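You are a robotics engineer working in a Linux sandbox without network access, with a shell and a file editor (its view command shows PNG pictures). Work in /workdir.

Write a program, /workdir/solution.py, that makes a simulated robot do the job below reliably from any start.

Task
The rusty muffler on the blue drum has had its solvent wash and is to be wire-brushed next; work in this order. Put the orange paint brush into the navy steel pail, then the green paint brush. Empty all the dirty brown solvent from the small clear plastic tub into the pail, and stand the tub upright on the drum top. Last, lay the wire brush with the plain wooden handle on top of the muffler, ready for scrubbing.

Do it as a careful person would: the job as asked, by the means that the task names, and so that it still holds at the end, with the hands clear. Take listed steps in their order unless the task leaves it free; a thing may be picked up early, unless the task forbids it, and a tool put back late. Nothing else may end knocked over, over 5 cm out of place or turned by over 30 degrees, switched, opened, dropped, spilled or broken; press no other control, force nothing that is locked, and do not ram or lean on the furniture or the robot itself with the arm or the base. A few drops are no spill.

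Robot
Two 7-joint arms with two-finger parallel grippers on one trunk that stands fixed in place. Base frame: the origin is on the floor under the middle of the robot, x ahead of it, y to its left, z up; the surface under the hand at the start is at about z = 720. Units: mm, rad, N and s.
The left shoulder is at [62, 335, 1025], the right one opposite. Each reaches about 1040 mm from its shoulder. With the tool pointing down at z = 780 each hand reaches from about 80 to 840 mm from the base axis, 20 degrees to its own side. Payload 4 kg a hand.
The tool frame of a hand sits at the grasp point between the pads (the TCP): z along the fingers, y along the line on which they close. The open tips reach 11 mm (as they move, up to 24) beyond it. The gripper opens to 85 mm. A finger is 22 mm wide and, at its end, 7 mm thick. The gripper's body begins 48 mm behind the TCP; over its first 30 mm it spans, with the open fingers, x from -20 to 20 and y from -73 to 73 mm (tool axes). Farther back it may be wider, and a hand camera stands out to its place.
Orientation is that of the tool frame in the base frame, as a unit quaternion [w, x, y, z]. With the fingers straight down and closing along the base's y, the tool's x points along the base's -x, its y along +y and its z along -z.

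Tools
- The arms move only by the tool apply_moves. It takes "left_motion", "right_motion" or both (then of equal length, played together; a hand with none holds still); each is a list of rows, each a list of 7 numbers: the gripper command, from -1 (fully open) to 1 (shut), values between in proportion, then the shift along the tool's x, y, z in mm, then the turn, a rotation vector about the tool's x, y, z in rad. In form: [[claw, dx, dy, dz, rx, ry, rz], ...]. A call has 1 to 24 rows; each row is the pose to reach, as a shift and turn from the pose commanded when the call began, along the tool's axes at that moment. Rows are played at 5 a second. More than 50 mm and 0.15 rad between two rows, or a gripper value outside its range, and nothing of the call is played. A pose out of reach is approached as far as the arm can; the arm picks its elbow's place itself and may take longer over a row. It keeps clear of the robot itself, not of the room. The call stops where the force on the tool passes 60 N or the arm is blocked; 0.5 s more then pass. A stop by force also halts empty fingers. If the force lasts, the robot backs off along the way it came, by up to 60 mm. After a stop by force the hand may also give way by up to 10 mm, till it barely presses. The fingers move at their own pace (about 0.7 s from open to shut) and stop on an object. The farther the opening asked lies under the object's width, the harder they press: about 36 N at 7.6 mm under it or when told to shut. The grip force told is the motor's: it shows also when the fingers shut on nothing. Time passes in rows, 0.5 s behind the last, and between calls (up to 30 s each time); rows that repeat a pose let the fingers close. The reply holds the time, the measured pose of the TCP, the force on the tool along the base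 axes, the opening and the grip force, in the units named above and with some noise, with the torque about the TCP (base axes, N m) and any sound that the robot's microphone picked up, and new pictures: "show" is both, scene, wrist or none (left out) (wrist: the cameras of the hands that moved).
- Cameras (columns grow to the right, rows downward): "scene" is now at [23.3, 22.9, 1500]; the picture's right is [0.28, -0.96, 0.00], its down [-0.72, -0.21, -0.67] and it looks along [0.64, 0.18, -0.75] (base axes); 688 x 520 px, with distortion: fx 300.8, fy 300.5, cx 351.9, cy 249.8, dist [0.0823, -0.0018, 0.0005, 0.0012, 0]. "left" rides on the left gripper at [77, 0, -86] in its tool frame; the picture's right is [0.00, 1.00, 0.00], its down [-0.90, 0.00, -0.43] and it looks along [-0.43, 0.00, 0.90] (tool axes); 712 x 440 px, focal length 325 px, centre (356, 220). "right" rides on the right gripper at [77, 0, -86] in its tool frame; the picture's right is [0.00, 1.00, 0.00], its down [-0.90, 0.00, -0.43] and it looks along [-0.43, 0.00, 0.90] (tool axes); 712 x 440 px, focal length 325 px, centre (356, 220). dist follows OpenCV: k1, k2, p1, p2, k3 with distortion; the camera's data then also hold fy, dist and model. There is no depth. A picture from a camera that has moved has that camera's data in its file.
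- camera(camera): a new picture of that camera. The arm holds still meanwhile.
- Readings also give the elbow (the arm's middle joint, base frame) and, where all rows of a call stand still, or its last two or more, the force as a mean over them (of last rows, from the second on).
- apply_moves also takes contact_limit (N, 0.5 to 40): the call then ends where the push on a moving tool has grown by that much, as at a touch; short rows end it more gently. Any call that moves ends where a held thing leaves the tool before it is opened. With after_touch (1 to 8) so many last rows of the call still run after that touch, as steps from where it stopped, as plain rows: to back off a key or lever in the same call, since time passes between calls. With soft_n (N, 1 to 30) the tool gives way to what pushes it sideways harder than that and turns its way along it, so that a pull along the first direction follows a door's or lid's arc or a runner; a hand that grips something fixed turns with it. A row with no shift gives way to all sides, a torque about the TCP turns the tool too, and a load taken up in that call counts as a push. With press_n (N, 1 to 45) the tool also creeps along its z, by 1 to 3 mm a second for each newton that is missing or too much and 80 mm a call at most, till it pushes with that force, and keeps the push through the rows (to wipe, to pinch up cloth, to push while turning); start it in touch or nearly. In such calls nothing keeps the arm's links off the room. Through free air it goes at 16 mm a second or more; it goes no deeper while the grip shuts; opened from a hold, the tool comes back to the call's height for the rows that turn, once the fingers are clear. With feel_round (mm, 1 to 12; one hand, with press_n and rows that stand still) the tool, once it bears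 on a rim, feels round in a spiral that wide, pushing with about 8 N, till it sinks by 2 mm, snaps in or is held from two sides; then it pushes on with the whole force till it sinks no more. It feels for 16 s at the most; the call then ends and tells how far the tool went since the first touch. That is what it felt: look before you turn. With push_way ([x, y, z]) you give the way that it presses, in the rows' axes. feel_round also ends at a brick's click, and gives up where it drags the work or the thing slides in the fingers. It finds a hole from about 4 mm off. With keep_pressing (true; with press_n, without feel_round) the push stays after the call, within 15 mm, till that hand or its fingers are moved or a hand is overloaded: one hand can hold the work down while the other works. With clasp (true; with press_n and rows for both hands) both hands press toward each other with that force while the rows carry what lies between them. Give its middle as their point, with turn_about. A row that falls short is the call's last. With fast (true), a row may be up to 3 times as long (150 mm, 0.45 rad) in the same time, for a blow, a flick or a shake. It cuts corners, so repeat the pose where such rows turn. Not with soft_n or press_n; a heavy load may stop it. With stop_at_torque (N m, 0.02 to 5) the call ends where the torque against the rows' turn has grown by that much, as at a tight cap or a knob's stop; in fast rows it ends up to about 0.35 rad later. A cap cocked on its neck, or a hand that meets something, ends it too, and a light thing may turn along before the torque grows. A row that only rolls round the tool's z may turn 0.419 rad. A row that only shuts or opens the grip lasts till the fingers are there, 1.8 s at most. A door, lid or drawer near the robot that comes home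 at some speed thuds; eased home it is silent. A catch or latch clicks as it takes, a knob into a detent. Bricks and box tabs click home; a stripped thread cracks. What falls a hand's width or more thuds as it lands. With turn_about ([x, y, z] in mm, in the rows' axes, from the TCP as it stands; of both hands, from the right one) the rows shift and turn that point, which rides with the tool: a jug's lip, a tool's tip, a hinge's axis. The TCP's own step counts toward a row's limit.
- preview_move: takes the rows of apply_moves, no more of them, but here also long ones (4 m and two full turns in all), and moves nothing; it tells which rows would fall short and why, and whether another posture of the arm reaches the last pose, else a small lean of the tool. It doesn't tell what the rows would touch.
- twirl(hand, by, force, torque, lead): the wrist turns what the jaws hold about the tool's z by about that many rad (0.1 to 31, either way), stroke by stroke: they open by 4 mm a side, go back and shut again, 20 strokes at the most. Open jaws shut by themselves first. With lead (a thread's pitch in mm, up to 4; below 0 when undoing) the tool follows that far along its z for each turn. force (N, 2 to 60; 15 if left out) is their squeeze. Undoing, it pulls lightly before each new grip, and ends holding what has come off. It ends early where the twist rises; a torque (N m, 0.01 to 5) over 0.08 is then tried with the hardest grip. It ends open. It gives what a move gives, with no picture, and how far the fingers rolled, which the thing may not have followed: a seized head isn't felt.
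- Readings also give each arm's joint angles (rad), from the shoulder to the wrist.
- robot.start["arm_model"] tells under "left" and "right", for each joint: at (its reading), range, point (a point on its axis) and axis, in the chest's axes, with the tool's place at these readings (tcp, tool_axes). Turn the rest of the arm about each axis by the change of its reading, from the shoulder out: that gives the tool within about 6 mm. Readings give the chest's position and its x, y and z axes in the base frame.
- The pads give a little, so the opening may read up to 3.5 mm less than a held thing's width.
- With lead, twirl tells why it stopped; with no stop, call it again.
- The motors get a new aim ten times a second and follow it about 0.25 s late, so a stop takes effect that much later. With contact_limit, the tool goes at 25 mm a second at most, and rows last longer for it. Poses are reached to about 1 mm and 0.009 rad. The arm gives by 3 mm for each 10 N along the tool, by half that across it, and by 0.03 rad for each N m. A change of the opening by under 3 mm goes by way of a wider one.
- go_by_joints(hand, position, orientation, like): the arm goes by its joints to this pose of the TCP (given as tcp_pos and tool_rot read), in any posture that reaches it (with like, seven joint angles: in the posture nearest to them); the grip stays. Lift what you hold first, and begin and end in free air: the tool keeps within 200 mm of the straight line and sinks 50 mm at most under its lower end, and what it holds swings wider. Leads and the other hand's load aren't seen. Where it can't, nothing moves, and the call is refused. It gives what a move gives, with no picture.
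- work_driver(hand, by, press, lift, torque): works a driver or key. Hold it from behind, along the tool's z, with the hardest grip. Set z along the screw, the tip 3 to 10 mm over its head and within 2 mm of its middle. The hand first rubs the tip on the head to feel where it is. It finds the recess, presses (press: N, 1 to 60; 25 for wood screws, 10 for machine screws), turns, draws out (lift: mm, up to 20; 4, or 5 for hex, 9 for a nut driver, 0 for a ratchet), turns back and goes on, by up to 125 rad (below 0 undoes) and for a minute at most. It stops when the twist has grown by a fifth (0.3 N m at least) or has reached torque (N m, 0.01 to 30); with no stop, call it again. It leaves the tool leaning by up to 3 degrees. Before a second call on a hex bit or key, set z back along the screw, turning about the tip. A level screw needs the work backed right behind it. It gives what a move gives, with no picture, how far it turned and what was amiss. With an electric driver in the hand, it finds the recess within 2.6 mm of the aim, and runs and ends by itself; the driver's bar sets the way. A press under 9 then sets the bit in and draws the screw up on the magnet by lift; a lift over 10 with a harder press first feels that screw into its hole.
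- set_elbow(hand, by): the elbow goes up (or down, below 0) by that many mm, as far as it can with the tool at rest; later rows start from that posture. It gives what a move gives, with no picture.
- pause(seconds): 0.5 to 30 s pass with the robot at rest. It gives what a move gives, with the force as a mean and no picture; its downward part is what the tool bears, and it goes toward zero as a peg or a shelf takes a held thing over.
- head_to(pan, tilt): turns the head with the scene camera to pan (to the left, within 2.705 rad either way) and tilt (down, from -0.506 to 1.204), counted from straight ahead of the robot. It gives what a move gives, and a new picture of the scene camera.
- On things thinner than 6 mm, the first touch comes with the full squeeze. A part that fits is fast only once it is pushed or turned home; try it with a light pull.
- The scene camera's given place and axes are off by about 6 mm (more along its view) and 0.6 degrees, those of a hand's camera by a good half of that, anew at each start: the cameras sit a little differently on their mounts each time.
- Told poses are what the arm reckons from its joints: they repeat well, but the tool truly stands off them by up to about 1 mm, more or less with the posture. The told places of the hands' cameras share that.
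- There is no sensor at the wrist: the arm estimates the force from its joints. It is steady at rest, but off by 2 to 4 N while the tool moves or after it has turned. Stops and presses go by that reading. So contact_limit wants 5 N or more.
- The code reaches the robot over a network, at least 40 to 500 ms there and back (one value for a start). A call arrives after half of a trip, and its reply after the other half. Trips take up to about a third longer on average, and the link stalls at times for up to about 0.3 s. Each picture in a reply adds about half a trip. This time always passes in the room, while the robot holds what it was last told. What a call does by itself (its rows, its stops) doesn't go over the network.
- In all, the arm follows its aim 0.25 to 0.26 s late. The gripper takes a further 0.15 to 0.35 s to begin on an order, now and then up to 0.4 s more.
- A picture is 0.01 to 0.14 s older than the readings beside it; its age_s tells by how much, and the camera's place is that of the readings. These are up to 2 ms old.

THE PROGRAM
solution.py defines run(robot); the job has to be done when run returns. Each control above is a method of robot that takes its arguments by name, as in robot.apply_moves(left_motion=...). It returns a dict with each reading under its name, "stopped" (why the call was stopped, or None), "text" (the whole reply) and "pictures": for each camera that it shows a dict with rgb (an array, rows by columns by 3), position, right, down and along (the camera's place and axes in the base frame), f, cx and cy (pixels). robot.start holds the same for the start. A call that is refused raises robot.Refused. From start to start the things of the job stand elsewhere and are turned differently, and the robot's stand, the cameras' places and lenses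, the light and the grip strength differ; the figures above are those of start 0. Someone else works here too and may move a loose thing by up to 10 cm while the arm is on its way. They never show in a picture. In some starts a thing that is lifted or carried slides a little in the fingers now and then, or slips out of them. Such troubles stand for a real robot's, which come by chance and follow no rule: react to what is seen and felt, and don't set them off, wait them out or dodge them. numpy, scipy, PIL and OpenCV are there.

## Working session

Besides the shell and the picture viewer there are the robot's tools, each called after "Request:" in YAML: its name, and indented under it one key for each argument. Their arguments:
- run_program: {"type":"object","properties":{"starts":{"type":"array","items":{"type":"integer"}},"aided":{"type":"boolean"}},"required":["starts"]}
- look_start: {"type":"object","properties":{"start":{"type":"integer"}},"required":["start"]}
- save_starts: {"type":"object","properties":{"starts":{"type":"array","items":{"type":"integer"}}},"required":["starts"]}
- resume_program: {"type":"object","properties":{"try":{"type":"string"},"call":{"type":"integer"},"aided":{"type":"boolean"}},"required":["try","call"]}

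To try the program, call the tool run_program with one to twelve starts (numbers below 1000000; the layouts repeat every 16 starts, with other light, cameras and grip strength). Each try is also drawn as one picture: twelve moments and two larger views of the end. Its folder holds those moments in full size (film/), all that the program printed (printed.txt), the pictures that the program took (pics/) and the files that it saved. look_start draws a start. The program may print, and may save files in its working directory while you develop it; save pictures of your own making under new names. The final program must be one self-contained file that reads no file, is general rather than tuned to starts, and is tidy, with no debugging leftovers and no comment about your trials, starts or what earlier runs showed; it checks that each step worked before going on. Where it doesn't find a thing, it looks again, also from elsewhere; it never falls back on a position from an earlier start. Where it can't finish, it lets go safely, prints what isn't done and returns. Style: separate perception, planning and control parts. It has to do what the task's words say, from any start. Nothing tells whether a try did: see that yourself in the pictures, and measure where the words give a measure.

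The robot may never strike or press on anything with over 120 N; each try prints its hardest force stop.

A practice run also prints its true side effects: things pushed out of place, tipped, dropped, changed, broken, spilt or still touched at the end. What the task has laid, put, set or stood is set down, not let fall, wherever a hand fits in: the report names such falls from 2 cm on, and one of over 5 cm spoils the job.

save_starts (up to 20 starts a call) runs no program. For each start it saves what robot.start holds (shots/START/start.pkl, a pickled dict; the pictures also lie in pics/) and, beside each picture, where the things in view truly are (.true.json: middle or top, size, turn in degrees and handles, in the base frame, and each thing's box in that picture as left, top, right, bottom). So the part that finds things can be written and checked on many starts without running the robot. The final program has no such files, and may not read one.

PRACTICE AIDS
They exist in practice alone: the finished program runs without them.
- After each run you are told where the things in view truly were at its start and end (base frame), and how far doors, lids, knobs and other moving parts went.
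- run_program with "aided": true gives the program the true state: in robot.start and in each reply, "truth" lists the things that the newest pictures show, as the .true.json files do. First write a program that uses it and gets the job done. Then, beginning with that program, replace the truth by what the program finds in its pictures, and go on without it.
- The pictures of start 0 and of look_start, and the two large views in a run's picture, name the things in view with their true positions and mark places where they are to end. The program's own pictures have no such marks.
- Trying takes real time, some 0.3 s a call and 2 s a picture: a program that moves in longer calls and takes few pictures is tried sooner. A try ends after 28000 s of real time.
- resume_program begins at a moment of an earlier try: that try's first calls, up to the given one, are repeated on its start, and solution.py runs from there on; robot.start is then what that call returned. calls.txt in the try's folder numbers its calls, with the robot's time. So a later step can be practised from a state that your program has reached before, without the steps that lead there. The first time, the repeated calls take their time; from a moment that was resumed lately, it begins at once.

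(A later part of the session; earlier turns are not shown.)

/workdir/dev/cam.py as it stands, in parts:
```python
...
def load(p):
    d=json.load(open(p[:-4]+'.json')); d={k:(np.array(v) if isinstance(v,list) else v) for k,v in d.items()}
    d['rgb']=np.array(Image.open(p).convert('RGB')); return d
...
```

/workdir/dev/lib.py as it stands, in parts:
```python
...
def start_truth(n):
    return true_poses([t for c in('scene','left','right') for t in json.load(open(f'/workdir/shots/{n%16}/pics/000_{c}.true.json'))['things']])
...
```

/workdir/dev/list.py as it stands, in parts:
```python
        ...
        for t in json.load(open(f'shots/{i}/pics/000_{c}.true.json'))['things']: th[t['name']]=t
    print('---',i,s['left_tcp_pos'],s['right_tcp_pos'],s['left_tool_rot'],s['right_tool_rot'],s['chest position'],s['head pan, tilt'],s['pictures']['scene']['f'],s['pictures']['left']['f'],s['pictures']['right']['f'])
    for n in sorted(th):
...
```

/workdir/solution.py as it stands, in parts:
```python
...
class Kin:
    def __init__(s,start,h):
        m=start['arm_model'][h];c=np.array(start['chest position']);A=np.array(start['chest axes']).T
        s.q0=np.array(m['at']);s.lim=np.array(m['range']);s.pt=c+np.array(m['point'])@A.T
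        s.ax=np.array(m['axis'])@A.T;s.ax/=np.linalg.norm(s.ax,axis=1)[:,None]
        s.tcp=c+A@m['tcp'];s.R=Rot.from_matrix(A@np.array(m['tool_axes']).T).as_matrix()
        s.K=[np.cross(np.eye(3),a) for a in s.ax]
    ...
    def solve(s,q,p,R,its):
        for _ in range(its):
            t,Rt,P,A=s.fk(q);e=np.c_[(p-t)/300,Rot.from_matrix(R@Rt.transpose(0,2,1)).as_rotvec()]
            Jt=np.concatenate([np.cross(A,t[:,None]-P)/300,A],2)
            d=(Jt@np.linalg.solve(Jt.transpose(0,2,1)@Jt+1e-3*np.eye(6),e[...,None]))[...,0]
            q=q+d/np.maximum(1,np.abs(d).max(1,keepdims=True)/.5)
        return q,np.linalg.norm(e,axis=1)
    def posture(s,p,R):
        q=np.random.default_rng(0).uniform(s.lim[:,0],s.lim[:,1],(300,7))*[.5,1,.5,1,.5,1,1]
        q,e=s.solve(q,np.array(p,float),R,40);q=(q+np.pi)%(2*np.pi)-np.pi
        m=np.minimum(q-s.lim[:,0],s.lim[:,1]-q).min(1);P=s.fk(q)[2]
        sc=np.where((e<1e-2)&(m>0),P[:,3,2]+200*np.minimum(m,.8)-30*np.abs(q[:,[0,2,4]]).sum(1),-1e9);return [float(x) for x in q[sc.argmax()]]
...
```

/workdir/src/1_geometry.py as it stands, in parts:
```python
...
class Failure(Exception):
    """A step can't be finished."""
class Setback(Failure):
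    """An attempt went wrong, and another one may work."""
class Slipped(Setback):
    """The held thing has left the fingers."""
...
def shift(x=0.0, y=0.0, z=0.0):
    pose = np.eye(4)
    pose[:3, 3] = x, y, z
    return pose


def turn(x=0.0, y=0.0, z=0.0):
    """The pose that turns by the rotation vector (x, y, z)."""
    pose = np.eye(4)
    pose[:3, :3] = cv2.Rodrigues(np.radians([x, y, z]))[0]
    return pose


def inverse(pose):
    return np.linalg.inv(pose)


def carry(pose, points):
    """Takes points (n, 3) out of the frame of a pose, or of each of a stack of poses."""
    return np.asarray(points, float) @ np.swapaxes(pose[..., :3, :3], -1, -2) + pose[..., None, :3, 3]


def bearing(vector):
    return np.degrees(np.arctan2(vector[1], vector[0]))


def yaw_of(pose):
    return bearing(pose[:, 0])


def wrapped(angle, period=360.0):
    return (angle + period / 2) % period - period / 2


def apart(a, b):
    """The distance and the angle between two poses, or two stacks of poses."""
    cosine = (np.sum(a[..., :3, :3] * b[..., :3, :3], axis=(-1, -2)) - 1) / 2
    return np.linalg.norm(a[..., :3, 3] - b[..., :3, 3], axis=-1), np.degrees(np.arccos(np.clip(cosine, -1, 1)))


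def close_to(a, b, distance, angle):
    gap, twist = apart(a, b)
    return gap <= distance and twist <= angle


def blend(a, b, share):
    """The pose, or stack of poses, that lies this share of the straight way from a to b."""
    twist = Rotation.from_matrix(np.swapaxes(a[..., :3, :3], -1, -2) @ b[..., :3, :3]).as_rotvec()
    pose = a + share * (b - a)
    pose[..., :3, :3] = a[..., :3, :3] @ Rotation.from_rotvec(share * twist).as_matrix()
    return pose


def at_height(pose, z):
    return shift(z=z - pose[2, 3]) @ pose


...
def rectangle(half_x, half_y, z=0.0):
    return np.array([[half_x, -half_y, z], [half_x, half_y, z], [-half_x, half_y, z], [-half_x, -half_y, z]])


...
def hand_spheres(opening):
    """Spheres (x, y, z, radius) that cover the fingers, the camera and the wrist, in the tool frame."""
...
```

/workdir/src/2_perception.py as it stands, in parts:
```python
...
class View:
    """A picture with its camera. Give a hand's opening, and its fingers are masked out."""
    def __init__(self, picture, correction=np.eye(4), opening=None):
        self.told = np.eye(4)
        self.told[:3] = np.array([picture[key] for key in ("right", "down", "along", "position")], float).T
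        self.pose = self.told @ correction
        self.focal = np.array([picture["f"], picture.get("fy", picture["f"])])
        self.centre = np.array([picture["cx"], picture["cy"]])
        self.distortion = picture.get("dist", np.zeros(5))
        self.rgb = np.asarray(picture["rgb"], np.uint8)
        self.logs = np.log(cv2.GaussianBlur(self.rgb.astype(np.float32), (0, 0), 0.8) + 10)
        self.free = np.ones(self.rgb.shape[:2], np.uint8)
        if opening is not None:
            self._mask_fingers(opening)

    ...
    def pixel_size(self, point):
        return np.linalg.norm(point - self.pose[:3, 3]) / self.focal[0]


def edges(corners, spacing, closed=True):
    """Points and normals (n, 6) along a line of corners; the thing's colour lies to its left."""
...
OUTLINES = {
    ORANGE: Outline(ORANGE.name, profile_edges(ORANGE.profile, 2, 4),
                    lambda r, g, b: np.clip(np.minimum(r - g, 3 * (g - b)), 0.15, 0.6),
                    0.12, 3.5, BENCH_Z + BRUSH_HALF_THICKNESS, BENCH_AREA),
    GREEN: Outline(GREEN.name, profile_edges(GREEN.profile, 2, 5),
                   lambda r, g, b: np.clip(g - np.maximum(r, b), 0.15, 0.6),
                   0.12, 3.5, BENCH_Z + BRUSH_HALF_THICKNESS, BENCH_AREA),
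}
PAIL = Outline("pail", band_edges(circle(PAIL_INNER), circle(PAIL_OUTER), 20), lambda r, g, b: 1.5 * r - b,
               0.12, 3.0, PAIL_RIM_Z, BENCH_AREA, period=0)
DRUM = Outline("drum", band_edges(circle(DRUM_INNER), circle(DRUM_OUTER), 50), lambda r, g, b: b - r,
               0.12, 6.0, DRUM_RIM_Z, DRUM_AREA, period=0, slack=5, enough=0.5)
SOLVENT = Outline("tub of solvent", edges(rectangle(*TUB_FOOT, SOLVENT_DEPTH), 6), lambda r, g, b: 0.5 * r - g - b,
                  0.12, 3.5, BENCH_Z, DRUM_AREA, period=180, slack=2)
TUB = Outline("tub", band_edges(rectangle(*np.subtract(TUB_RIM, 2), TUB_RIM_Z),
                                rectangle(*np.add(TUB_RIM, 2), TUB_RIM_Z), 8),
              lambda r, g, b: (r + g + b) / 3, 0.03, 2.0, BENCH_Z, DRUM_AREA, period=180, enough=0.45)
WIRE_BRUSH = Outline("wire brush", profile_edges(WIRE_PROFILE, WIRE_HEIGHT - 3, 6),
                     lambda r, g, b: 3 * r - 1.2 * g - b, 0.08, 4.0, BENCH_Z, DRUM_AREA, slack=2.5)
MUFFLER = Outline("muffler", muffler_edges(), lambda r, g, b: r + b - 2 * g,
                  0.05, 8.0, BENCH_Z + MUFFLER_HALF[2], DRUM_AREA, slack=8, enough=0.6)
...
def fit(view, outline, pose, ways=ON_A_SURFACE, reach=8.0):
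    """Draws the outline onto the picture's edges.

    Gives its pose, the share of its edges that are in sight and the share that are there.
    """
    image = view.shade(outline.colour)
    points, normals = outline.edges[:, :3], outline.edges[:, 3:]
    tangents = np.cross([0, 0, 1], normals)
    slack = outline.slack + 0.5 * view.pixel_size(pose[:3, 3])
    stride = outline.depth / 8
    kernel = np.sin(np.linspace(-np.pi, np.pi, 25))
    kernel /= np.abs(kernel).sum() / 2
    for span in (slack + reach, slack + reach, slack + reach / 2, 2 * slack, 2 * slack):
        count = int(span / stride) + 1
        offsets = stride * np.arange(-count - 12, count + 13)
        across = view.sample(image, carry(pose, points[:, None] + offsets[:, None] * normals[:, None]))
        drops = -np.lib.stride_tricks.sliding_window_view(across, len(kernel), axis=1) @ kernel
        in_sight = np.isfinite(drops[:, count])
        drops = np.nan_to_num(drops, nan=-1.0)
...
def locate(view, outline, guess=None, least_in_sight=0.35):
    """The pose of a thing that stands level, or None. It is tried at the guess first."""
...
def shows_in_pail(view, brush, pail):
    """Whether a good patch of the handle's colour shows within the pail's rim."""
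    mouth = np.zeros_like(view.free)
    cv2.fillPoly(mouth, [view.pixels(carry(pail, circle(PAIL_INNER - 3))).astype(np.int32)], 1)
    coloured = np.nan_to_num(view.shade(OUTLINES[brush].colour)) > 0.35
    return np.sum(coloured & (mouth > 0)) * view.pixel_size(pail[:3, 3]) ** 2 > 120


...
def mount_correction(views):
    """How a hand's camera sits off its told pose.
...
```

View /workdir/dev/a.png

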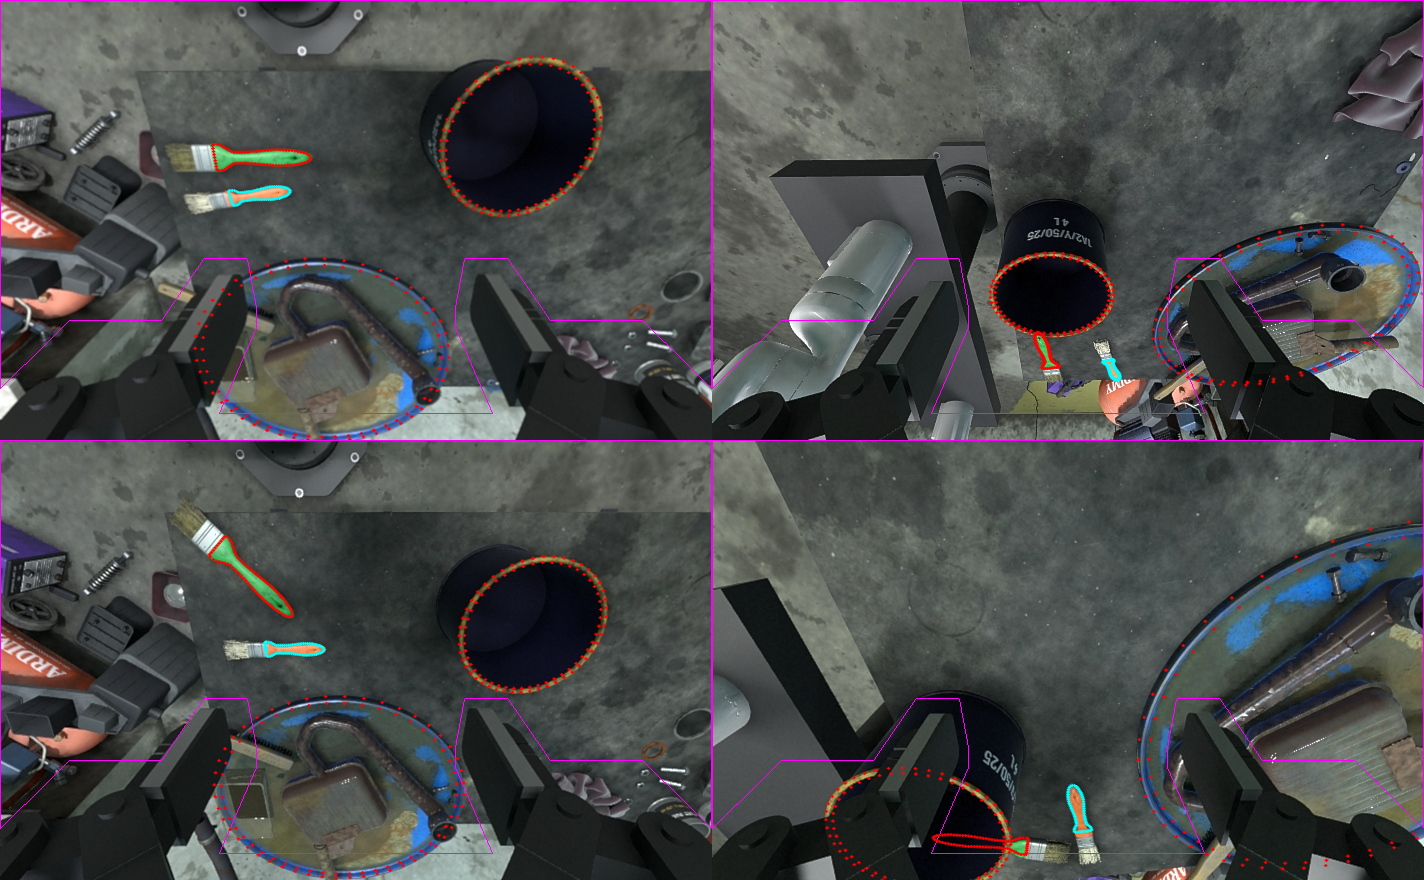

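```bash
cd /workdir && python3 - <<'E'
import re
p='src/2_perception.py';s=open(p).read()
s=s.replace('''self.centre = np.array([picture["cx"], picture["cy"]])''','''self.centre = np.array([picture["cx"], picture["cy"]]) - 0.5''')
s=s.replace('''    slack = outline.slack + 0.5 * view.pixel_size(pose[:3, 3])
    stride = outline.depth / 8
''','''    pixel = view.pixel_size(pose[:3, 3])
    slack = outline.slack + 0.7 * pixel
    stride = max(outline.depth, 2.2 * pixel) / 8
''')
s=s.replace("3 * (g - b)), 0.15, 0.6),\n                    0.12,","3 * (g - b)), 0.1, 0.5),\n                    0.08,").replace("np.maximum(r, b), 0.15, 0.6),\n                   0.12,","np.maximum(r, b), 0.1, 0.6),\n                   0.1,")
open(p,'w').write(s)
E
cat > src/3_planning.py <<'E'
# ======================================================================================
# Planning
# ======================================================================================

SAFE_Z = 1030.0                 # an empty hand may swing freely at this height
ROOM = 6.0                      # the least gap that a plan leaves to anything


class Arm:
    """An arm's kinematics, for stacks of joint angles (n, 7)."""
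    LEVER = 300.0               # weighs lengths against angles

    def __init__(self, start, side):
        model = start["arm_model"][side]
        chest = shift(*start["chest position"])
        chest[:3, :3] = np.transpose(start["chest axes"])
        self.side = side
        self.home = np.array(model["at"])
        self.low, self.high = np.transpose(model["range"])
        self.points = carry(chest, model["point"])
        self.axes = np.array(model["axis"]) @ chest[:3, :3].T
        self.axes /= np.linalg.norm(self.axes, axis=1, keepdims=True)
        self.crosses = [np.cross(np.eye(3), axis) for axis in self.axes]
        self.tool = chest @ shift(*model["tcp"])
        self.tool[:3, :3] = Rotation.from_matrix(chest[:3, :3] @ np.transpose(model["tool_axes"])).as_matrix()
        self.shoulder = self.points[1]

    def bearing_to(self, pose):
        return bearing(pose[:3, 3] - self.shoulder)

    def forward(self, joints):
        """The tool's poses, and the joints' points and axes."""
        rotation, offset = np.tile(np.eye(3), (len(joints), 1, 1)), np.zeros((len(joints), 3))
        points, axes = [], []
        for point, axis, cross, angle in zip(self.points, self.axes, self.crosses, (joints - self.home).T):
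            points.append(rotation @ point + offset)
            axes.append(rotation @ axis)
            angle = angle[:, None, None]
            rotation = rotation @ (np.eye(3) + np.sin(angle) * cross + (1 - np.cos(angle)) * (cross @ cross))
            offset = points[-1] - rotation @ point
        moved = np.tile(np.eye(4), (len(joints), 1, 1))
        moved[:, :3, :3], moved[:, :3, 3] = rotation, offset
        return moved @ self.tool, np.stack(points, 1), np.stack(axes, 1)

    def toward(self, joints, goals, rounds):
        """Goes toward the goals by the least joint motion, as the real arm does."""
        for _ in range(rounds):
            tool, points, axes = self.forward(joints)
            twist = Rotation.from_matrix(goals[..., :3, :3] @ np.swapaxes(tool[:, :3, :3], 1, 2)).as_rotvec()
            error = np.c_[(goals[..., :3, 3] - tool[:, :3, 3]) / self.LEVER, twist]
            slopes = np.concatenate([np.cross(axes, tool[:, None, :3, 3] - points) / self.LEVER, axes], 2)
            step = (slopes @ np.linalg.solve(np.swapaxes(slopes, 1, 2) @ slopes + 5e-4 * np.eye(6), error[..., None]))
            joints = joints + step[..., 0] / np.maximum(1, 2 * np.abs(step).max(1))
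        return joints

    def strain(self, joints, goals):
        """How awkward postures are; infinite where they miss the goal, pass a limit or crowd the robot."""
        tool, points, _ = self.forward(joints)
        gap, twist = apart(tool, goals)
        margin = np.minimum(joints - self.low, self.high - joints).min(1)
        elbow, wrist = points[:, 3], points[:, 5]
        parts = np.stack([elbow, (elbow + wrist) / 2, wrist, (wrist + tool[:, :3, 3]) / 2, tool[:, :3, 3]], 1)
        posts = np.array([[0, 0], self.shoulder[:2] * [1, -1]])         # the trunk and the other shoulder
        room = np.linalg.norm(parts[:, :, None, :2] - posts, axis=-1).min((1, 2))
        strain = (np.maximum(0, 1 - margin / 0.6) ** 2 * 3 + np.maximum(0, 300 - room) / 100
                  + np.maximum(0, 1150 - elbow[:, 2]) / 100 + np.maximum(0, 0.3 - np.abs(joints[:, 5])))
        possible = (gap < 3) & (twist < 1) & (margin > 0.08) & (room > 190) & (elbow[:, 2] > 980)
        return np.where(possible, strain, np.inf)

    def postures(self, goal, count=5):
        """Some unlike, easy postures that reach the goal."""
        joints = np.random.default_rng(0).uniform(self.low, self.high, (80, 7)) * [0.4, 0.6, 0.4, 1, 0.4, 1, 1]
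        joints = wrapped(self.toward(joints, goal, 25), 2 * np.pi)
        costs = self.strain(joints, goal) + 0.2 * np.abs(joints[:, [0, 2, 4]]).sum(1)
        chosen = []
        for index in np.argsort(costs)[:np.isfinite(costs).sum()]:
            if all(np.abs(joints[index] - other).max() > 0.5 for other in chosen):
                chosen.append(joints[index])
        return chosen[:count]

    def path_costs(self, joints, paths):
        """What it takes to follow paths (n, k, 4, 4) from these postures; infinite where the arm can't."""
        joints = np.array(joints, float)
        worst, travel = np.zeros(len(joints)), np.zeros(len(joints))
        for a, b in zip(np.swapaxes(paths, 0, 1), np.swapaxes(paths, 0, 1)[1:]):
            gap, twist = apart(a, b)
            steps = int(max(gap.max() / 50, twist.max() / 10)) + 1
            for step in range(1, steps + 1):
                live = np.isfinite(worst)
                if not live.any():
                    return worst
                goals = blend(a[live], b[live], step / steps)
                reached = self.toward(joints[live], goals, 3)
                travel[live] += np.abs(reached - joints[live]).max(1)
                worst[live] = np.maximum(worst[live], self.strain(reached, goals))
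                joints[live] = reached
        return worst + 0.05 * travel


@dataclass
class Option:
    """One way to do a step: the tool's path, how little it is liked, and what the step needs to know of it."""
    arm: Arm
    path: list
    cost: float = 0.0
    choice: object = None
    joints: np.ndarray = field(default=None, repr=False)      # the posture to begin in


def cheapest(options):
    """Of options that have their first postures, the best that the arms can follow, or None."""
    best, least = None, np.inf
    for arm in dict.fromkeys(option.arm for option in options):
        own = [option for option in options if option.arm is arm]
        costs = arm.path_costs([option.joints for option in own], np.array([option.path for option in own]))
        costs += [option.cost for option in own]
        if costs.min() < least:
            best, least = own[costs.argmin()], costs.min()
    return best


def best_from_here(options, pose, joints):
    return cheapest([Option(option.arm, [pose] + option.path, option.cost, option.choice, joints)
                     for option in options])


def best_from_any_posture(options):
    postures, placed = {}, []
    for option in options:
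        key = option.arm, option.path[0].tobytes()
        if key not in postures:
            postures[key] = option.arm.postures(option.path[0])
        placed += [Option(option.arm, option.path, option.cost + 0.05 * rank, option.choice, joints)
                   for rank, joints in enumerate(postures[key])]
    return cheapest(placed)


def pointing(yaw, pitch):
    """The tool pointing down with its camera toward a bearing; the pitch swings the fingers that way."""
    return turn(z=yaw) @ turn(y=-pitch) @ turn(x=180)


def viewpoint(point, yaw, pitch, distance):
    """The tool's pose from which its camera sees a point in the part of the picture that the fingers leave free."""
    sight = CAMERA_MOUNT @ turn(x=12) @ shift(z=distance)
    return shift(*point) @ pointing(yaw, pitch) @ shift(*-sight[:3, 3])


def view_options(arm, point, distance, yaws):
    options = []
    for yaw, pitch in product(yaws, (15, 0, 30, 42, 54)):
        pose = viewpoint(point, yaw, pitch, distance)
        options.append(Option(arm, [at_height(pose, max(SAFE_Z, pose[2, 3])), pose], abs(pitch - 15) / 30))
    return options


def placed(pose, spheres):
    return np.c_[carry(pose, spheres[:, :3]), spheres[:, 3]]


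def gap_between(spheres, others):
    if not len(others):
        return np.inf
    distances = np.linalg.norm(spheres[:, None, :3] - others[:, :3], axis=-1)
    return (distances - spheres[:, 3:] - others[:, 3]).min()


def gap_to_wall(spheres, rim, inner, outer):
    """The gap between spheres and the round wall under a rim."""
    half = (outer - inner) / 2
    local = spheres[:, :3] - rim[:3, 3]
    beside = np.maximum(np.abs(np.linalg.norm(local[:, :2], axis=1) - inner - half) - half, 0)
    return (np.hypot(beside, np.maximum(local[:, 2] - 2, 0)) - spheres[:, 3]).min()


def crowding(gap, liked=20.0):
    return max(0.0, 1 - gap / liked)


def muffler_spheres():
    half_x, half_y, radius = MUFFLER_HALF
    box = [(x * (half_x - radius), y * (half_y - radius), 0, radius + 3)
           for x, y in product(np.linspace(-1, 1, 5), repeat=2)]
    pipe = np.vstack([np.linspace(a, b, 5) for a, b in zip(MUFFLER_PIPE, MUFFLER_PIPE[1:])])
    return np.vstack([box, np.insert(pipe, 2, 0, axis=1)])


def wire_brush_spheres():
    return np.array([(x, 0, WIRE_HEIGHT - 13, 15) for x in np.linspace(-105, 105, 15)])


def tub_spheres():
    points = np.vstack([edges(rectangle(*TUB_FOOT, 4), 15), edges(rectangle(*TUB_RIM, TUB_RIM_Z / 2), 15),
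                        edges(rectangle(*TUB_RIM, TUB_RIM_Z), 15)])[:, :3]
    return np.c_[points, np.full(len(points), 3.0)]


def pick_path(grip):
    return [at_height(backed_off(grip, 150), SAFE_Z), backed_off(grip, 110), grip]


def backed_off(grip, distance):
    """The pose above a grip, and part of the way back along the fingers."""
    return shift(*(grip[:3, 2] * [-0.8, -0.8, 0] + [0, 0, 1]) * distance) @ grip


# ---- Paint brushes

BRUSH_OPENING, BRUSH_RELEASE = 50.0, 36.0
BRUSH_CARRY_Z = PAIL_RIM_Z + 70


def brush_grasp(lean):
    """Pinches the neck with the fingertips just off the bench and the camera over the handle."""
    tool = pointing(180, -lean)
    corner_drop = 11 * abs(np.sin(np.radians(lean)))
    return shift(z=1 + corner_drop - BRUSH_HALF_THICKNESS) @ tool @ shift(z=-PINCH_DEPTH)


def brush_rests(brush, grasp, inside):
    """Ways (cost, pose in the pail's frame) to stand a brush on its bristles with its handle on the wall.

    The spheres of what is inside already are in the pail's frame, too.
    """
    length = brush.foot - brush.profile[0][0]
    rests = []
    for lean_to, aside, slope in product(range(0, 360, 20), (-26, 26), (52, 60)):
        span = min(length, (PAIL_RIM_Z - PAIL_FLOOR_Z) / np.sin(np.radians(slope))) * np.cos(np.radians(slope))
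        wall = np.sqrt(PAIL_INNER ** 2 - (abs(aside) + 10) ** 2)
        rest = (turn(z=lean_to) @ shift(wall - span - 3, aside, PAIL_FLOOR_Z - PAIL_RIM_Z + 2) @ turn(z=180)
                @ turn(y=slope) @ shift(-brush.foot, 0, BRUSH_HALF_THICKNESS))
        hand = placed(rest @ grasp, hand_spheres(BRUSH_RELEASE))
        both = np.vstack([hand, placed(rest, brush.spheres())])
        gap = min(gap_to_wall(hand, np.eye(4), PAIL_INNER, PAIL_OUTER),
                  *(gap_between(both + [0, 0, lift, 0], inside) for lift in range(0, 150, 25)))
        if gap > 0:
            rests.append((2 * crowding(gap) + (slope - 52) / 20, rest))
    return rests


def brush_carry_options(arm, pose, grasp, pail, rests):
    """Paths from where a brush lies or is held, over the rim and down to a rest."""
    options = []
    start = np.r_[pose[:2, 3], max(pose[2, 3], BRUSH_CARRY_Z)]
    for cost, rest in rests:
        above = brush_above(pail @ rest)
        slope = np.degrees(np.arcsin(-rest[2, 0]))
        short_way = wrapped(yaw_of(above) - yaw_of(pose))
        for swing in (short_way, short_way - np.copysign(360, short_way)):
            if abs(swing) < 250:
                over = [shift(*start + share * (above[:3, 3] - start)) @ turn(z=yaw_of(pose) + share * swing)
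                        @ turn(y=share ** 2 * slope) for share in np.linspace(0, 1, 5)]
                options.append(Option(arm, [step @ grasp for step in over + [pail @ rest]], cost, rest))
    return options


def brush_above(rest):
    """The brush's pose over its rest, with the bristles clear of the rim."""
    return shift(z=PAIL_RIM_Z - PAIL_FLOOR_Z + 35) @ rest


def brush_pick_options(arms, brush, pose, pail, inside, around):
    options = []
    for lean in (15, 25, 5, -5):
        grasp = brush_grasp(lean)
        hand = np.vstack([placed(step, hand_spheres(BRUSH_OPENING)) for step in pick_path(pose @ grasp)[1:]])
        gap = min(gap_to_wall(hand, pail, PAIL_INNER, PAIL_OUTER), gap_between(hand, around))
        if gap > 0:
            rests = brush_rests(brush, grasp, inside)
            options += [Option(arm, pick_path(pose @ grasp) + way.path,
                               way.cost + crowding(gap) + abs(lean - 15) / 25, grasp)
                        for arm in arms for way in brush_carry_options(arm, pose, grasp, pail, rests)]
    return options


# ---- The tub

TUB_OPENING = 32.0
TILTS = (0, 15, 30, 45, 55, 65, 75, 85, 95, 105, 118)
TILT_BEFORE_FLOW = TILTS.index(45)


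@dataclass
class TubHold:
    grasp: np.ndarray
    lip: np.ndarray             # the frame of the corner to pour over, with x leading out of the tub


def tub_holds():
    """Ways (cost, hold) to pinch a wall, with the hand leaning back along that wall."""
    bite = 11.5
    for quarter, side, pitch, along in product(range(4), (-1, 1), (45, 35, 52), (-5, -25)):
        half_x, half_y = TUB_RIM[::-1] if quarter % 2 else TUB_RIM
        frame = turn(z=90 * quarter)
        wall = shift(along, side * half_y, TUB_RIM_Z) @ turn(x=-side * TUB_TAPER)
        lip = shift(half_x - 2, -side * (half_y - 2), TUB_RIM_Z) @ turn(z=-side * 45)
        yield (quarter % 2 + abs(pitch - 45) / 20 + abs(along) / 50,
               TubHold(frame @ wall @ shift(z=-bite) @ pointing(0, pitch), frame @ lip))


def pour_path(hold, pail, heading, top):
    """The tool's poses for each tilt: the lip stays over the pail's middle and the tub above the given top."""
    tool = inverse(hold.lip) @ hold.grasp
    corners = carry(inverse(hold.lip), np.vstack([rectangle(*TUB_FOOT), rectangle(*TUB_RIM, TUB_RIM_Z)]))
    path = []
    for tilt in TILTS:
        lip = turn(z=heading - bearing((turn(y=tilt) @ tool)[:, 2]))
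        lowest = carry(turn(y=tilt), corners)[:, 2].min()
        height = top + np.interp(tilt, (0, 55), (30, 5)) - lowest
        path.append(shift(*pail[:2, 3], height) @ lip @ shift(x=-10) @ turn(y=tilt) @ tool)
    return path


def tub_lift_path(grip, top):
    """Straight off the drum, then back toward the robot and up over everything."""
    return [shift(z=25) @ grip, shift(z=25) @ backed_off(grip, top + 10 - BENCH_Z)]


def pour_options(arm, hold, pail, top):
    headings = arm.bearing_to(pail) + np.array([0, -12, 12, -24, 24, -36])
    return [Option(arm, pour_path(hold, pail, heading, top), 0.0, heading) for heading in headings]


def tub_pick_options(arms, tub, pail, top, around):
    options = []
    for (cost, hold), arm in product(tub_holds(), arms):
        grip = tub @ hold.grasp
        gap = gap_between(placed(grip, hand_spheres(TUB_OPENING)), around)
        if gap > 0 and abs(wrapped(bearing(grip[:, 2]) - arm.bearing_to(grip))) < 70:
            options += [Option(arm, pick_path(grip) + tub_lift_path(grip, top) + way.path,
                               cost + 2 * crowding(gap, 30), hold) for way in pour_options(arm, hold, pail, top)]
    return options


def tub_stand_options(arm, origin, grasp, drum, around, top):
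    """Paths down to free places on the drum near where the tub stood."""
    options = []
    for x, y in product((0, -8, 8, -20, 20, -40, 40, -70, 70, -100, 100), repeat=2):
        stand = shift(x, y) @ origin
        foot = carry(stand, rectangle(*TUB_FOOT)) - drum[:3, 3]
        spheres = np.vstack([placed(stand, tub_spheres()), placed(stand @ grasp, hand_spheres(TUB_OPENING))])
        gap = min(DRUM_INNER - np.linalg.norm(foot[:, :2], axis=1).max(), gap_between(spheres, around))
        if gap > -5:
            options.append(Option(arm, tub_lift_path(stand @ grasp, top)[::-1] + [stand @ grasp],
                                  4 * crowding(gap, 16) + np.hypot(x, y) / 20, stand))
    return options


# ---- The wire brush

WIRE_OPENING = 56.0


def wire_lay_options(arm, grip, grasp, muffler):
    """Paths that lay the brush bristles down on the muffler's box, with its weight over the middle."""
    lift = muffler[2, 3] + MUFFLER_HALF[2] + 50 - (grip @ inverse(grasp))[2, 3]
    options = []
    for swing in range(-120, 121, 10):
        rest = (shift(z=MUFFLER_HALF[2]) @ turn(z=yaw_of(grip @ inverse(grasp)) + swing - yaw_of(muffler))
                @ shift(x=-30))
        tool = muffler @ rest @ grasp
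        options.append(Option(arm, [shift(z=max(lift, 0)) @ grip, shift(z=50) @ tool, tool], 0.0, rest))
    return options


def wire_pick_options(arms, brush, muffler, drum, around):
    options = []
    for arm, along, yaw, pitch in product(arms, (-60, -80, -30, 10), (0, 180), (45, 52, 35, 20)):
        grasp = shift(along, 0, WIRE_HEIGHT - 7) @ pointing(yaw, pitch) @ shift(z=-9)
        grip = brush @ grasp
        hand = placed(grip, hand_spheres(WIRE_OPENING))
        gap = min(gap_between(hand, around), gap_to_wall(hand, drum, DRUM_INNER, DRUM_OUTER))
        if gap > -3:
            options += [Option(arm, pick_path(grip) + way.path,
                               2 * crowding(gap, 8) + abs(pitch - 45) / 25 + abs(along + 40) / 100, grasp)
                        for way in wire_lay_options(arm, grip, grasp, muffler)]
    return options


E
cat > src/4_control.py <<'E'
# ======================================================================================
# Control
# ======================================================================================

FULL_OPENING = 85.0
MOST_ROWS = 24
BRISK, STEADY, GENTLE, POURING = (30, 5.0), (20, 3.0), (6, 1.5), (10, 1.0)      # mean mm and degrees for each row
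TOUCH_FORCE = 6.0


class Hand:
    """Moves one hand and keeps its newest readings."""

    def __init__(self, robot, side):
        self.robot, self.side = robot, side
        self.arm = Arm(robot.start, side)
        self.readings = robot.start
        self.correction = None          # of the camera's pose, once it is known
        self.asked_opening = FULL_OPENING
        self.held_width = None          # the opening on what the fingers hold

    @property
    def pose(self):
        pose = shift(*self.readings[f"{self.side}_tcp_pos"])
        pose[:3, :3] = Rotation.from_quat(np.roll(self.readings[f"{self.side}_tool_rot"], -1)).as_matrix()
        return pose

    @property
    def joints(self):
        return np.array(self.readings[f"{self.side}_joint angles"])

    @property
    def opening(self):
        return self.readings[f"{self.side}_opening"]

    def look(self):
        picture = self.robot.camera(camera=self.side)["pictures"][self.side]
        return View(picture, np.eye(4) if self.correction is None else self.correction, self.opening)

    def best(self, options):
        return best_from_here(options, self.pose, self.joints)

    def _play(self, poses, **limits):
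        """Plays one row for each pose. Gives why the call was stopped, or None."""
        steps = inverse(self.pose) @ np.array(poses)
        claw = np.full(len(steps), 1 - 2 * self.asked_opening / FULL_OPENING)
        rows = np.c_[claw, steps[:, :3, 3], Rotation.from_matrix(steps[:, :3, :3]).as_rotvec()].round(5)
        self.readings = self.robot.apply_moves(**{f"{self.side}_motion": rows.tolist()}, **limits)
        if self.held_width is not None and self.opening < 0.35 * self.held_width:
            self.held_width = None
            raise Slipped("it slipped out of the fingers")
        return self.readings["stopped"]

    def _follow(self, path, pace, **limits):
        """Goes through the path's poses, easing in and out of each call. Gives why it was stopped, or None."""
        keys = np.array([self.pose] + list(path))
        gaps, twists = apart(keys[:-1], keys[1:])
        marks = np.r_[0, np.cumsum(np.maximum(gaps / pace[0], twists / pace[1]) + 1e-6)]
        calls = int(np.ceil(marks[-1] / MOST_ROWS))
        times = np.linspace(0, 1, max(2, int(np.ceil(marks[-1] / calls))) + 1)[1:]
        for call in range(calls):
            places = np.interp((call + times ** 2 * (3 - 2 * times)) / calls * marks[-1], marks, range(len(marks)))
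            legs = np.minimum(places.astype(int), len(keys) - 2)
            poses = [blend(keys[leg], keys[leg + 1], place - leg) for leg, place in zip(legs, places)]
            stopped = self._play(poses, **limits)
            if stopped:
                return stopped
            if not close_to(self.pose, poses[-1], 12, 4):
                raise Setback(f"the {self.side} arm fell short")
        return None

    def move(self, *path, pace=BRISK):
        stopped = self._follow(path, pace)
        if stopped:
            raise Setback(stopped)

    def feel_to(self, goal, force=TOUCH_FORCE):
        """Creeps to the goal or to a touch, and gives the distance that is left.

        The force reading wanders, so a stop counts as a touch only if the next try gets no farther.
        """
        left = np.inf
        for _ in range(4):
            stopped = self._follow([goal], GENTLE if apart(self.pose, goal)[0] > 45 else (2, 1), contact_limit=force)
            before, left = left, apart(self.pose, goal)[0]
            if not stopped or before - left < 4 or left < 14:
                break
        return left

    def swing(self, pose, joints):
        """Takes the empty hand through free air to a pose, in the given posture."""
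        self.rise()
        turned = np.roll(Rotation.from_matrix(pose[:3, :3]).as_quat(), 1)
        try:
            self.readings = self.robot.go_by_joints(hand=self.side, position=pose[:3, 3].tolist(),
                                                    orientation=turned.tolist(), like=joints.tolist())
        except self.robot.Refused:
            self.move(pose)
        if not close_to(self.pose, pose, 12, 4):
            raise Setback(f"the {self.side} arm didn't get there")

    def rise(self):
        lift = SAFE_Z - self.pose[2, 3]
        if lift > 10:
            inward = -turn(z=self.arm.bearing_to(self.pose))[:2, 0]
            up = shift(z=min(lift, 50)) @ self.pose
            way = self.best([Option(self.arm, [up, shift(*inward * back, lift) @ self.pose], abs(back) / 200)
                             for back in (0, 60, 120, -60)])
            self.move(*(way.path[1:] if way else [shift(*inward * 60, lift) @ self.pose]))

    def open_to(self, opening):
        if opening != self.asked_opening:
            self.asked_opening, self.held_width = opening, None
            self._play([self.pose] * 2)

    def grip(self, narrowest, widest):
        """Shuts the fingers on a thing whose width lies in this range."""
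        self.open_to(0.0)
        self.wait(0.4)
        if not narrowest <= self.opening <= widest:
            raise Setback(f"the fingers shut to {self.opening} mm")
        self.held_width = self.opening

    def wait(self, seconds):
        self._play([self.pose] * round(5 * seconds))


E
cat > src/5_job.py <<'E'
# ======================================================================================
# The job
# ======================================================================================

ATTEMPTS = 5


class Job:
    def __init__(self, robot):
        self.robot = robot
        self.hands = {side: Hand(robot, side) for side in ("left", "right")}
        self.arms = [hand.arm for hand in self.hands.values()]
        self.seen = {}                  # the newest pose of each outline
        self.in_pail = {}               # the spheres of each brush in the pail, in the pail's frame
        self.parked = set()

    # ---- Looking

    def update(self, view, outline):
        """Takes a thing's pose from a view, if it shows there."""
        pose = locate(view, outline, self.seen.get(outline))
        if pose is None and outline in self.seen:
            pose = locate(view, outline)
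        if pose is not None:
            self.seen[outline] = pose if outline.period else shift(*pose[:3, 3])
        return pose is not None

    def head_view(self, area, aside=0):
        middle = np.array([np.mean(area[:2]), np.mean(area[2:]) + aside, BENCH_Z])
        sight = middle - self.robot.start["pictures"]["scene"]["position"]
        reply = self.robot.head_to(pan=float(np.arctan2(sight[1], sight[0])),
                                   tilt=float(np.arctan2(-sight[2], np.hypot(*sight[:2]))))
        return View(reply["pictures"]["scene"])

    def view_of(self, hand, point, distance, turns=(0, -30, 30, -60, 60)):
        """Takes the empty hand to where it sees a point, and looks."""
        yaws = hand.arm.bearing_to(shift(*point)) + np.array(turns)
        self.begin(view_options(hand.arm, point, distance, yaws), "no view of the place")
        hand.open_to(FULL_OPENING)
        return hand.look()

    def find(self, outline):
        """Looks for a thing: where it was last, then with the head, then from all over its area."""
        def views():
            x0, x1, y0, y1 = outline.area
            if outline not in self.seen:
                self.update(self.head_view(outline.area), outline)
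            places = [self.seen[outline][:3, 3]] * 2 if outline in self.seen else []
            places += [(x0 + (x1 - x0) * x, y0 + (y1 - y0) * y, outline.z)
                       for x, y in ((0.45, 0.3), (0.45, 0.7), (0.3, 0.5), (0.6, 0.5))]
            for count, place in enumerate(places):
                hand = self.hands["left" if place[1] > 200 else "right"]
                yield self.view_of(hand, place, *((380, (0, -25, 25)) if count % 2 == 0 else (440, (-45, 45, 20))))

        if not any(self.update(view, outline) for view in views()):
            raise Failure(f"the {outline.name} can't be found")

    def calibrate(self, hand):
        """Finds how the hand's camera sits, from views of the bench from several sides."""
        side = np.sign(hand.arm.shoulder[1])
        point = (540, 110 + 130 * side, BENCH_Z)
        views = []
        for yaw, pitch in ((-125, -8), (-55, 30), (20, 0), (110, 0)):
            pose = viewpoint(point, side * yaw, pitch, 400)
            self.begin([Option(hand.arm, [at_height(pose, SAFE_Z)] * 2)], "no view of the bench")
            views.append(hand.look())
        hand.correction = mount_correction(views)
        for view in views:
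            view.pose = view.told if hand.correction is None else view.told @ hand.correction
        return views

    def survey(self):
        self.update(View(self.robot.start["pictures"]["scene"]), DRUM)
        views = [view for hand in self.hands.values() for view in self.calibrate(hand)]
        for outline in (PAIL, *OUTLINES.values()):
            if not any(self.update(view, outline) for view in views[::-1]):
                self.find(outline)

    # ---- Moving

    def other(self, hand):
        return self.hands["left" if hand.side == "right" else "right"]

    def park(self, hand):
        """Takes a hand out of the other's way, to where its camera overlooks the bench."""
        if hand not in self.parked:
            side = np.sign(hand.arm.shoulder[1])
            pose = shift(420, 80 + 580 * side, 1170) @ pointing(90 * side, -15)
            hand.swing(pose, hand.arm.postures(pose)[0])
            hand.open_to(FULL_OPENING)
            self.parked.add(hand)

    def begin(self, options, complaint):
        """Chooses an option, and takes its empty hand to the second pose of the path."""
        option = best_from_any_posture(options)
        if option is None:
            raise Failure(complaint)
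        hand = self.hands[option.arm.side]
        self.park(self.other(hand))
        self.parked.discard(hand)
        hand.swing(option.path[0], option.joints)
        if not close_to(*option.path[:2], 1, 1):
            hand.move(option.path[1])
        return hand, option.choice

    def close_in(self, hand, outline, grasp, opening):
        """Brings the open fingers round a thing, with a fresh look at each stage."""
        stages, stage = (110, 45, 0), 0
        hand.open_to(opening)
        for _ in range(10):
            before = self.seen[outline]
            pose = locate(hand.look(), outline, before, least_in_sight=0.2)
            if pose is None and stage == 0:
                raise Setback(f"the {outline.name} isn't where it was")
            self.seen[outline] = before if pose is None else pose
            grip = self.seen[outline] @ grasp
            if pose is None or not close_to(pose, before, 12, 8):
                stage = 0
                way = hand.best([Option(hand.arm, [backed_off(before @ grasp, stages[0])] + pick_path(grip)[1:])])
                if way is None or not close_to(self.seen[outline], before, 30, 15):
                    raise Setback(f"the {outline.name} has moved")
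                hand.move(*way.path[1:3])
            elif stages[stage] == 0:
                if not close_to(hand.pose, grip, 2.5, 2):
                    hand.feel_to(at_height(grip, hand.pose[2, 3]))
                return
            else:
                stage += 1
                if stages[stage]:
                    hand.move(backed_off(grip, stages[stage]), pace=STEADY)
                elif hand.feel_to(grip) > 5:
                    raise Setback(f"the fingers met something at the {outline.name}")
        raise Setback(f"the {outline.name} doesn't stay in place")

    def let_go(self, hand, opening):
        """Opens the fingers a little and draws them off the thing."""
        hand.open_to(opening)
        drawn = hand.pose @ shift(z=-25)
        hand.move(drawn, pace=GENTLE)

    # ---- The paint brushes

    def inside(self):
        return np.vstack([np.zeros((0, 4)), *self.in_pail.values()])

    def put_brush(self, brush):
        outline = OUTLINES[brush]
        options = brush_pick_options(self.arms, brush, self.seen[outline], self.seen[PAIL], self.inside(),
                                     np.zeros((0, 4)))
        hand, grasp = self.begin(options, "no hand can take it to the pail")
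        self.close_in(hand, outline, grasp, BRUSH_OPENING)
        hand.grip(8, 32)
        grasp = shift(x=(inverse(self.seen[outline]) @ hand.pose)[0, 3] - grasp[0, 3]) @ grasp
        hand.look()
        hand.move(shift(z=40) @ hand.pose, pace=GENTLE)
        hand.look()
        rests = brush_rests(brush, grasp, self.inside())
        way = hand.best(brush_carry_options(hand.arm, hand.pose @ inverse(grasp), grasp, self.seen[PAIL], rests))
        hand.move(*way.path[1:-1], pace=STEADY)
        for lift in (90, 25, 0):
            self.update(hand.look(), PAIL)
            rest = self.seen[PAIL] @ way.choice
            if lift == 90:
                hand.move(brush_above(rest) @ grasp, pace=STEADY)
            hand.feel_to(shift(z=lift) @ rest @ grasp)
        hand.look()
        self.let_go(hand, BRUSH_RELEASE)
        hand.move(at_height(hand.pose, PAIL_RIM_Z + 110), pace=STEADY)
        self.in_pail[brush] = placed(way.choice, brush.spheres())
        view = self.view_of(hand, self.seen[PAIL][:3, 3], 300, range(0, 360, 60))
        if not (self.update(view, PAIL) and shows_in_pail(view, brush, self.seen[PAIL])):
            raise Setback("it doesn't show in the pail")

    # ---- The tub

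    def on_drum(self, but):
        shapes = {MUFFLER: muffler_spheres, WIRE_BRUSH: wire_brush_spheres, TUB: tub_spheres}
        return np.vstack([placed(self.seen[outline], shape()) for outline, shape in shapes.items()
                          if outline is not but and outline in self.seen])

    def survey_drum(self, outlines):
        if DRUM not in self.seen:
            self.find(DRUM)
        view = self.view_of(self.hands["right"], self.seen[DRUM][:3, 3] + [-20, -90, 0], 420, (0, -15))
        missing = [outline for outline in (DRUM, *outlines) if not self.update(view, outline)]
        for outline in missing:
            self.find(outline)

    def empty_tub(self):
        self.survey_drum((MUFFLER, WIRE_BRUSH, SOLVENT))
        top = PAIL_RIM_Z + max(20, self.inside()[:, 2:].sum(1).max())
        options = tub_pick_options(self.arms, self.seen[SOLVENT], self.seen[PAIL], top, self.on_drum(TUB))
        hand, hold = self.begin(options, "no hand can take the tub to the pail")
        self.close_in(hand, SOLVENT, hold.grasp, TUB_OPENING)
        hand.grip(1.2, 8)
        hand.look()
        lifted, away = tub_lift_path(hand.pose, top)
        hand.move(lifted, pace=GENTLE)
        hand.look()
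        hand.move(away, pace=STEADY)
        self.update(self.other(hand).look(), PAIL)
        way = hand.best(pour_options(hand.arm, hold, self.seen[PAIL], top))
        hand.move(way.path[1], pace=STEADY)
        hand.look()
        hand.move(*way.path[2:TILT_BEFORE_FLOW + 2], pace=STEADY)
        hand.look()
        self.update(self.other(hand).look(), PAIL)
        path = pour_path(hold, self.seen[PAIL], way.choice, top)
        hand.move(path[TILT_BEFORE_FLOW], pace=GENTLE)
        hand.move(*path[TILT_BEFORE_FLOW:7], pace=POURING)
        hand.look()
        self.other(hand).look()
        hand.move(*path[7:], pace=POURING)
        hand.wait(4)
        hand.look()
        hand.move(*path[::-1], pace=STEADY)
        hand.move(away, pace=STEADY)
        view = hand.look()
        way = hand.best(tub_stand_options(hand.arm, self.seen[SOLVENT], hold.grasp, self.seen[DRUM],
                                          self.on_drum(TUB), top))
        hand.move(*way.path[1:-1], pace=STEADY)
        hand.look()
        hand.feel_to(shift(z=-8) @ way.path[-1])
        self.let_go(hand, TUB_OPENING)
        hand.move(backed_off(way.path[-1], 110), pace=STEADY)
        self.seen[TUB] = way.choice
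        print(self.update(hand.look(), TUB))

    # ---- The wire brush

    def lay_wire_brush(self):
        self.survey_drum((MUFFLER, WIRE_BRUSH))
        options = wire_pick_options(self.arms, self.seen[WIRE_BRUSH], self.seen[MUFFLER], self.seen[DRUM],
                                    self.on_drum(WIRE_BRUSH))
        hand, grasp = self.begin(options, "no hand can take it to the muffler")
        self.close_in(hand, WIRE_BRUSH, grasp, WIRE_OPENING)
        hand.grip(14, 34)
        hand.look()
        way = hand.best(wire_lay_options(hand.arm, hand.pose, grasp, self.seen[MUFFLER]))
        hand.move(way.path[1], pace=(12, 2))
        hand.look()
        hand.move(way.path[2], pace=STEADY)
        self.update(hand.look(), MUFFLER)
        tool = self.seen[MUFFLER] @ way.choice @ grasp
        hand.move(shift(z=30) @ tool, pace=GENTLE)
        hand.feel_to(shift(z=-8) @ tool)
        self.let_go(hand, WIRE_OPENING)
        hand.move(backed_off(tool, 110), pace=STEADY)
        hand.look()
        self.view_of(hand, self.seen[MUFFLER][:3, 3], 330)


def run(robot):
    job = Job(robot)
    job.survey()
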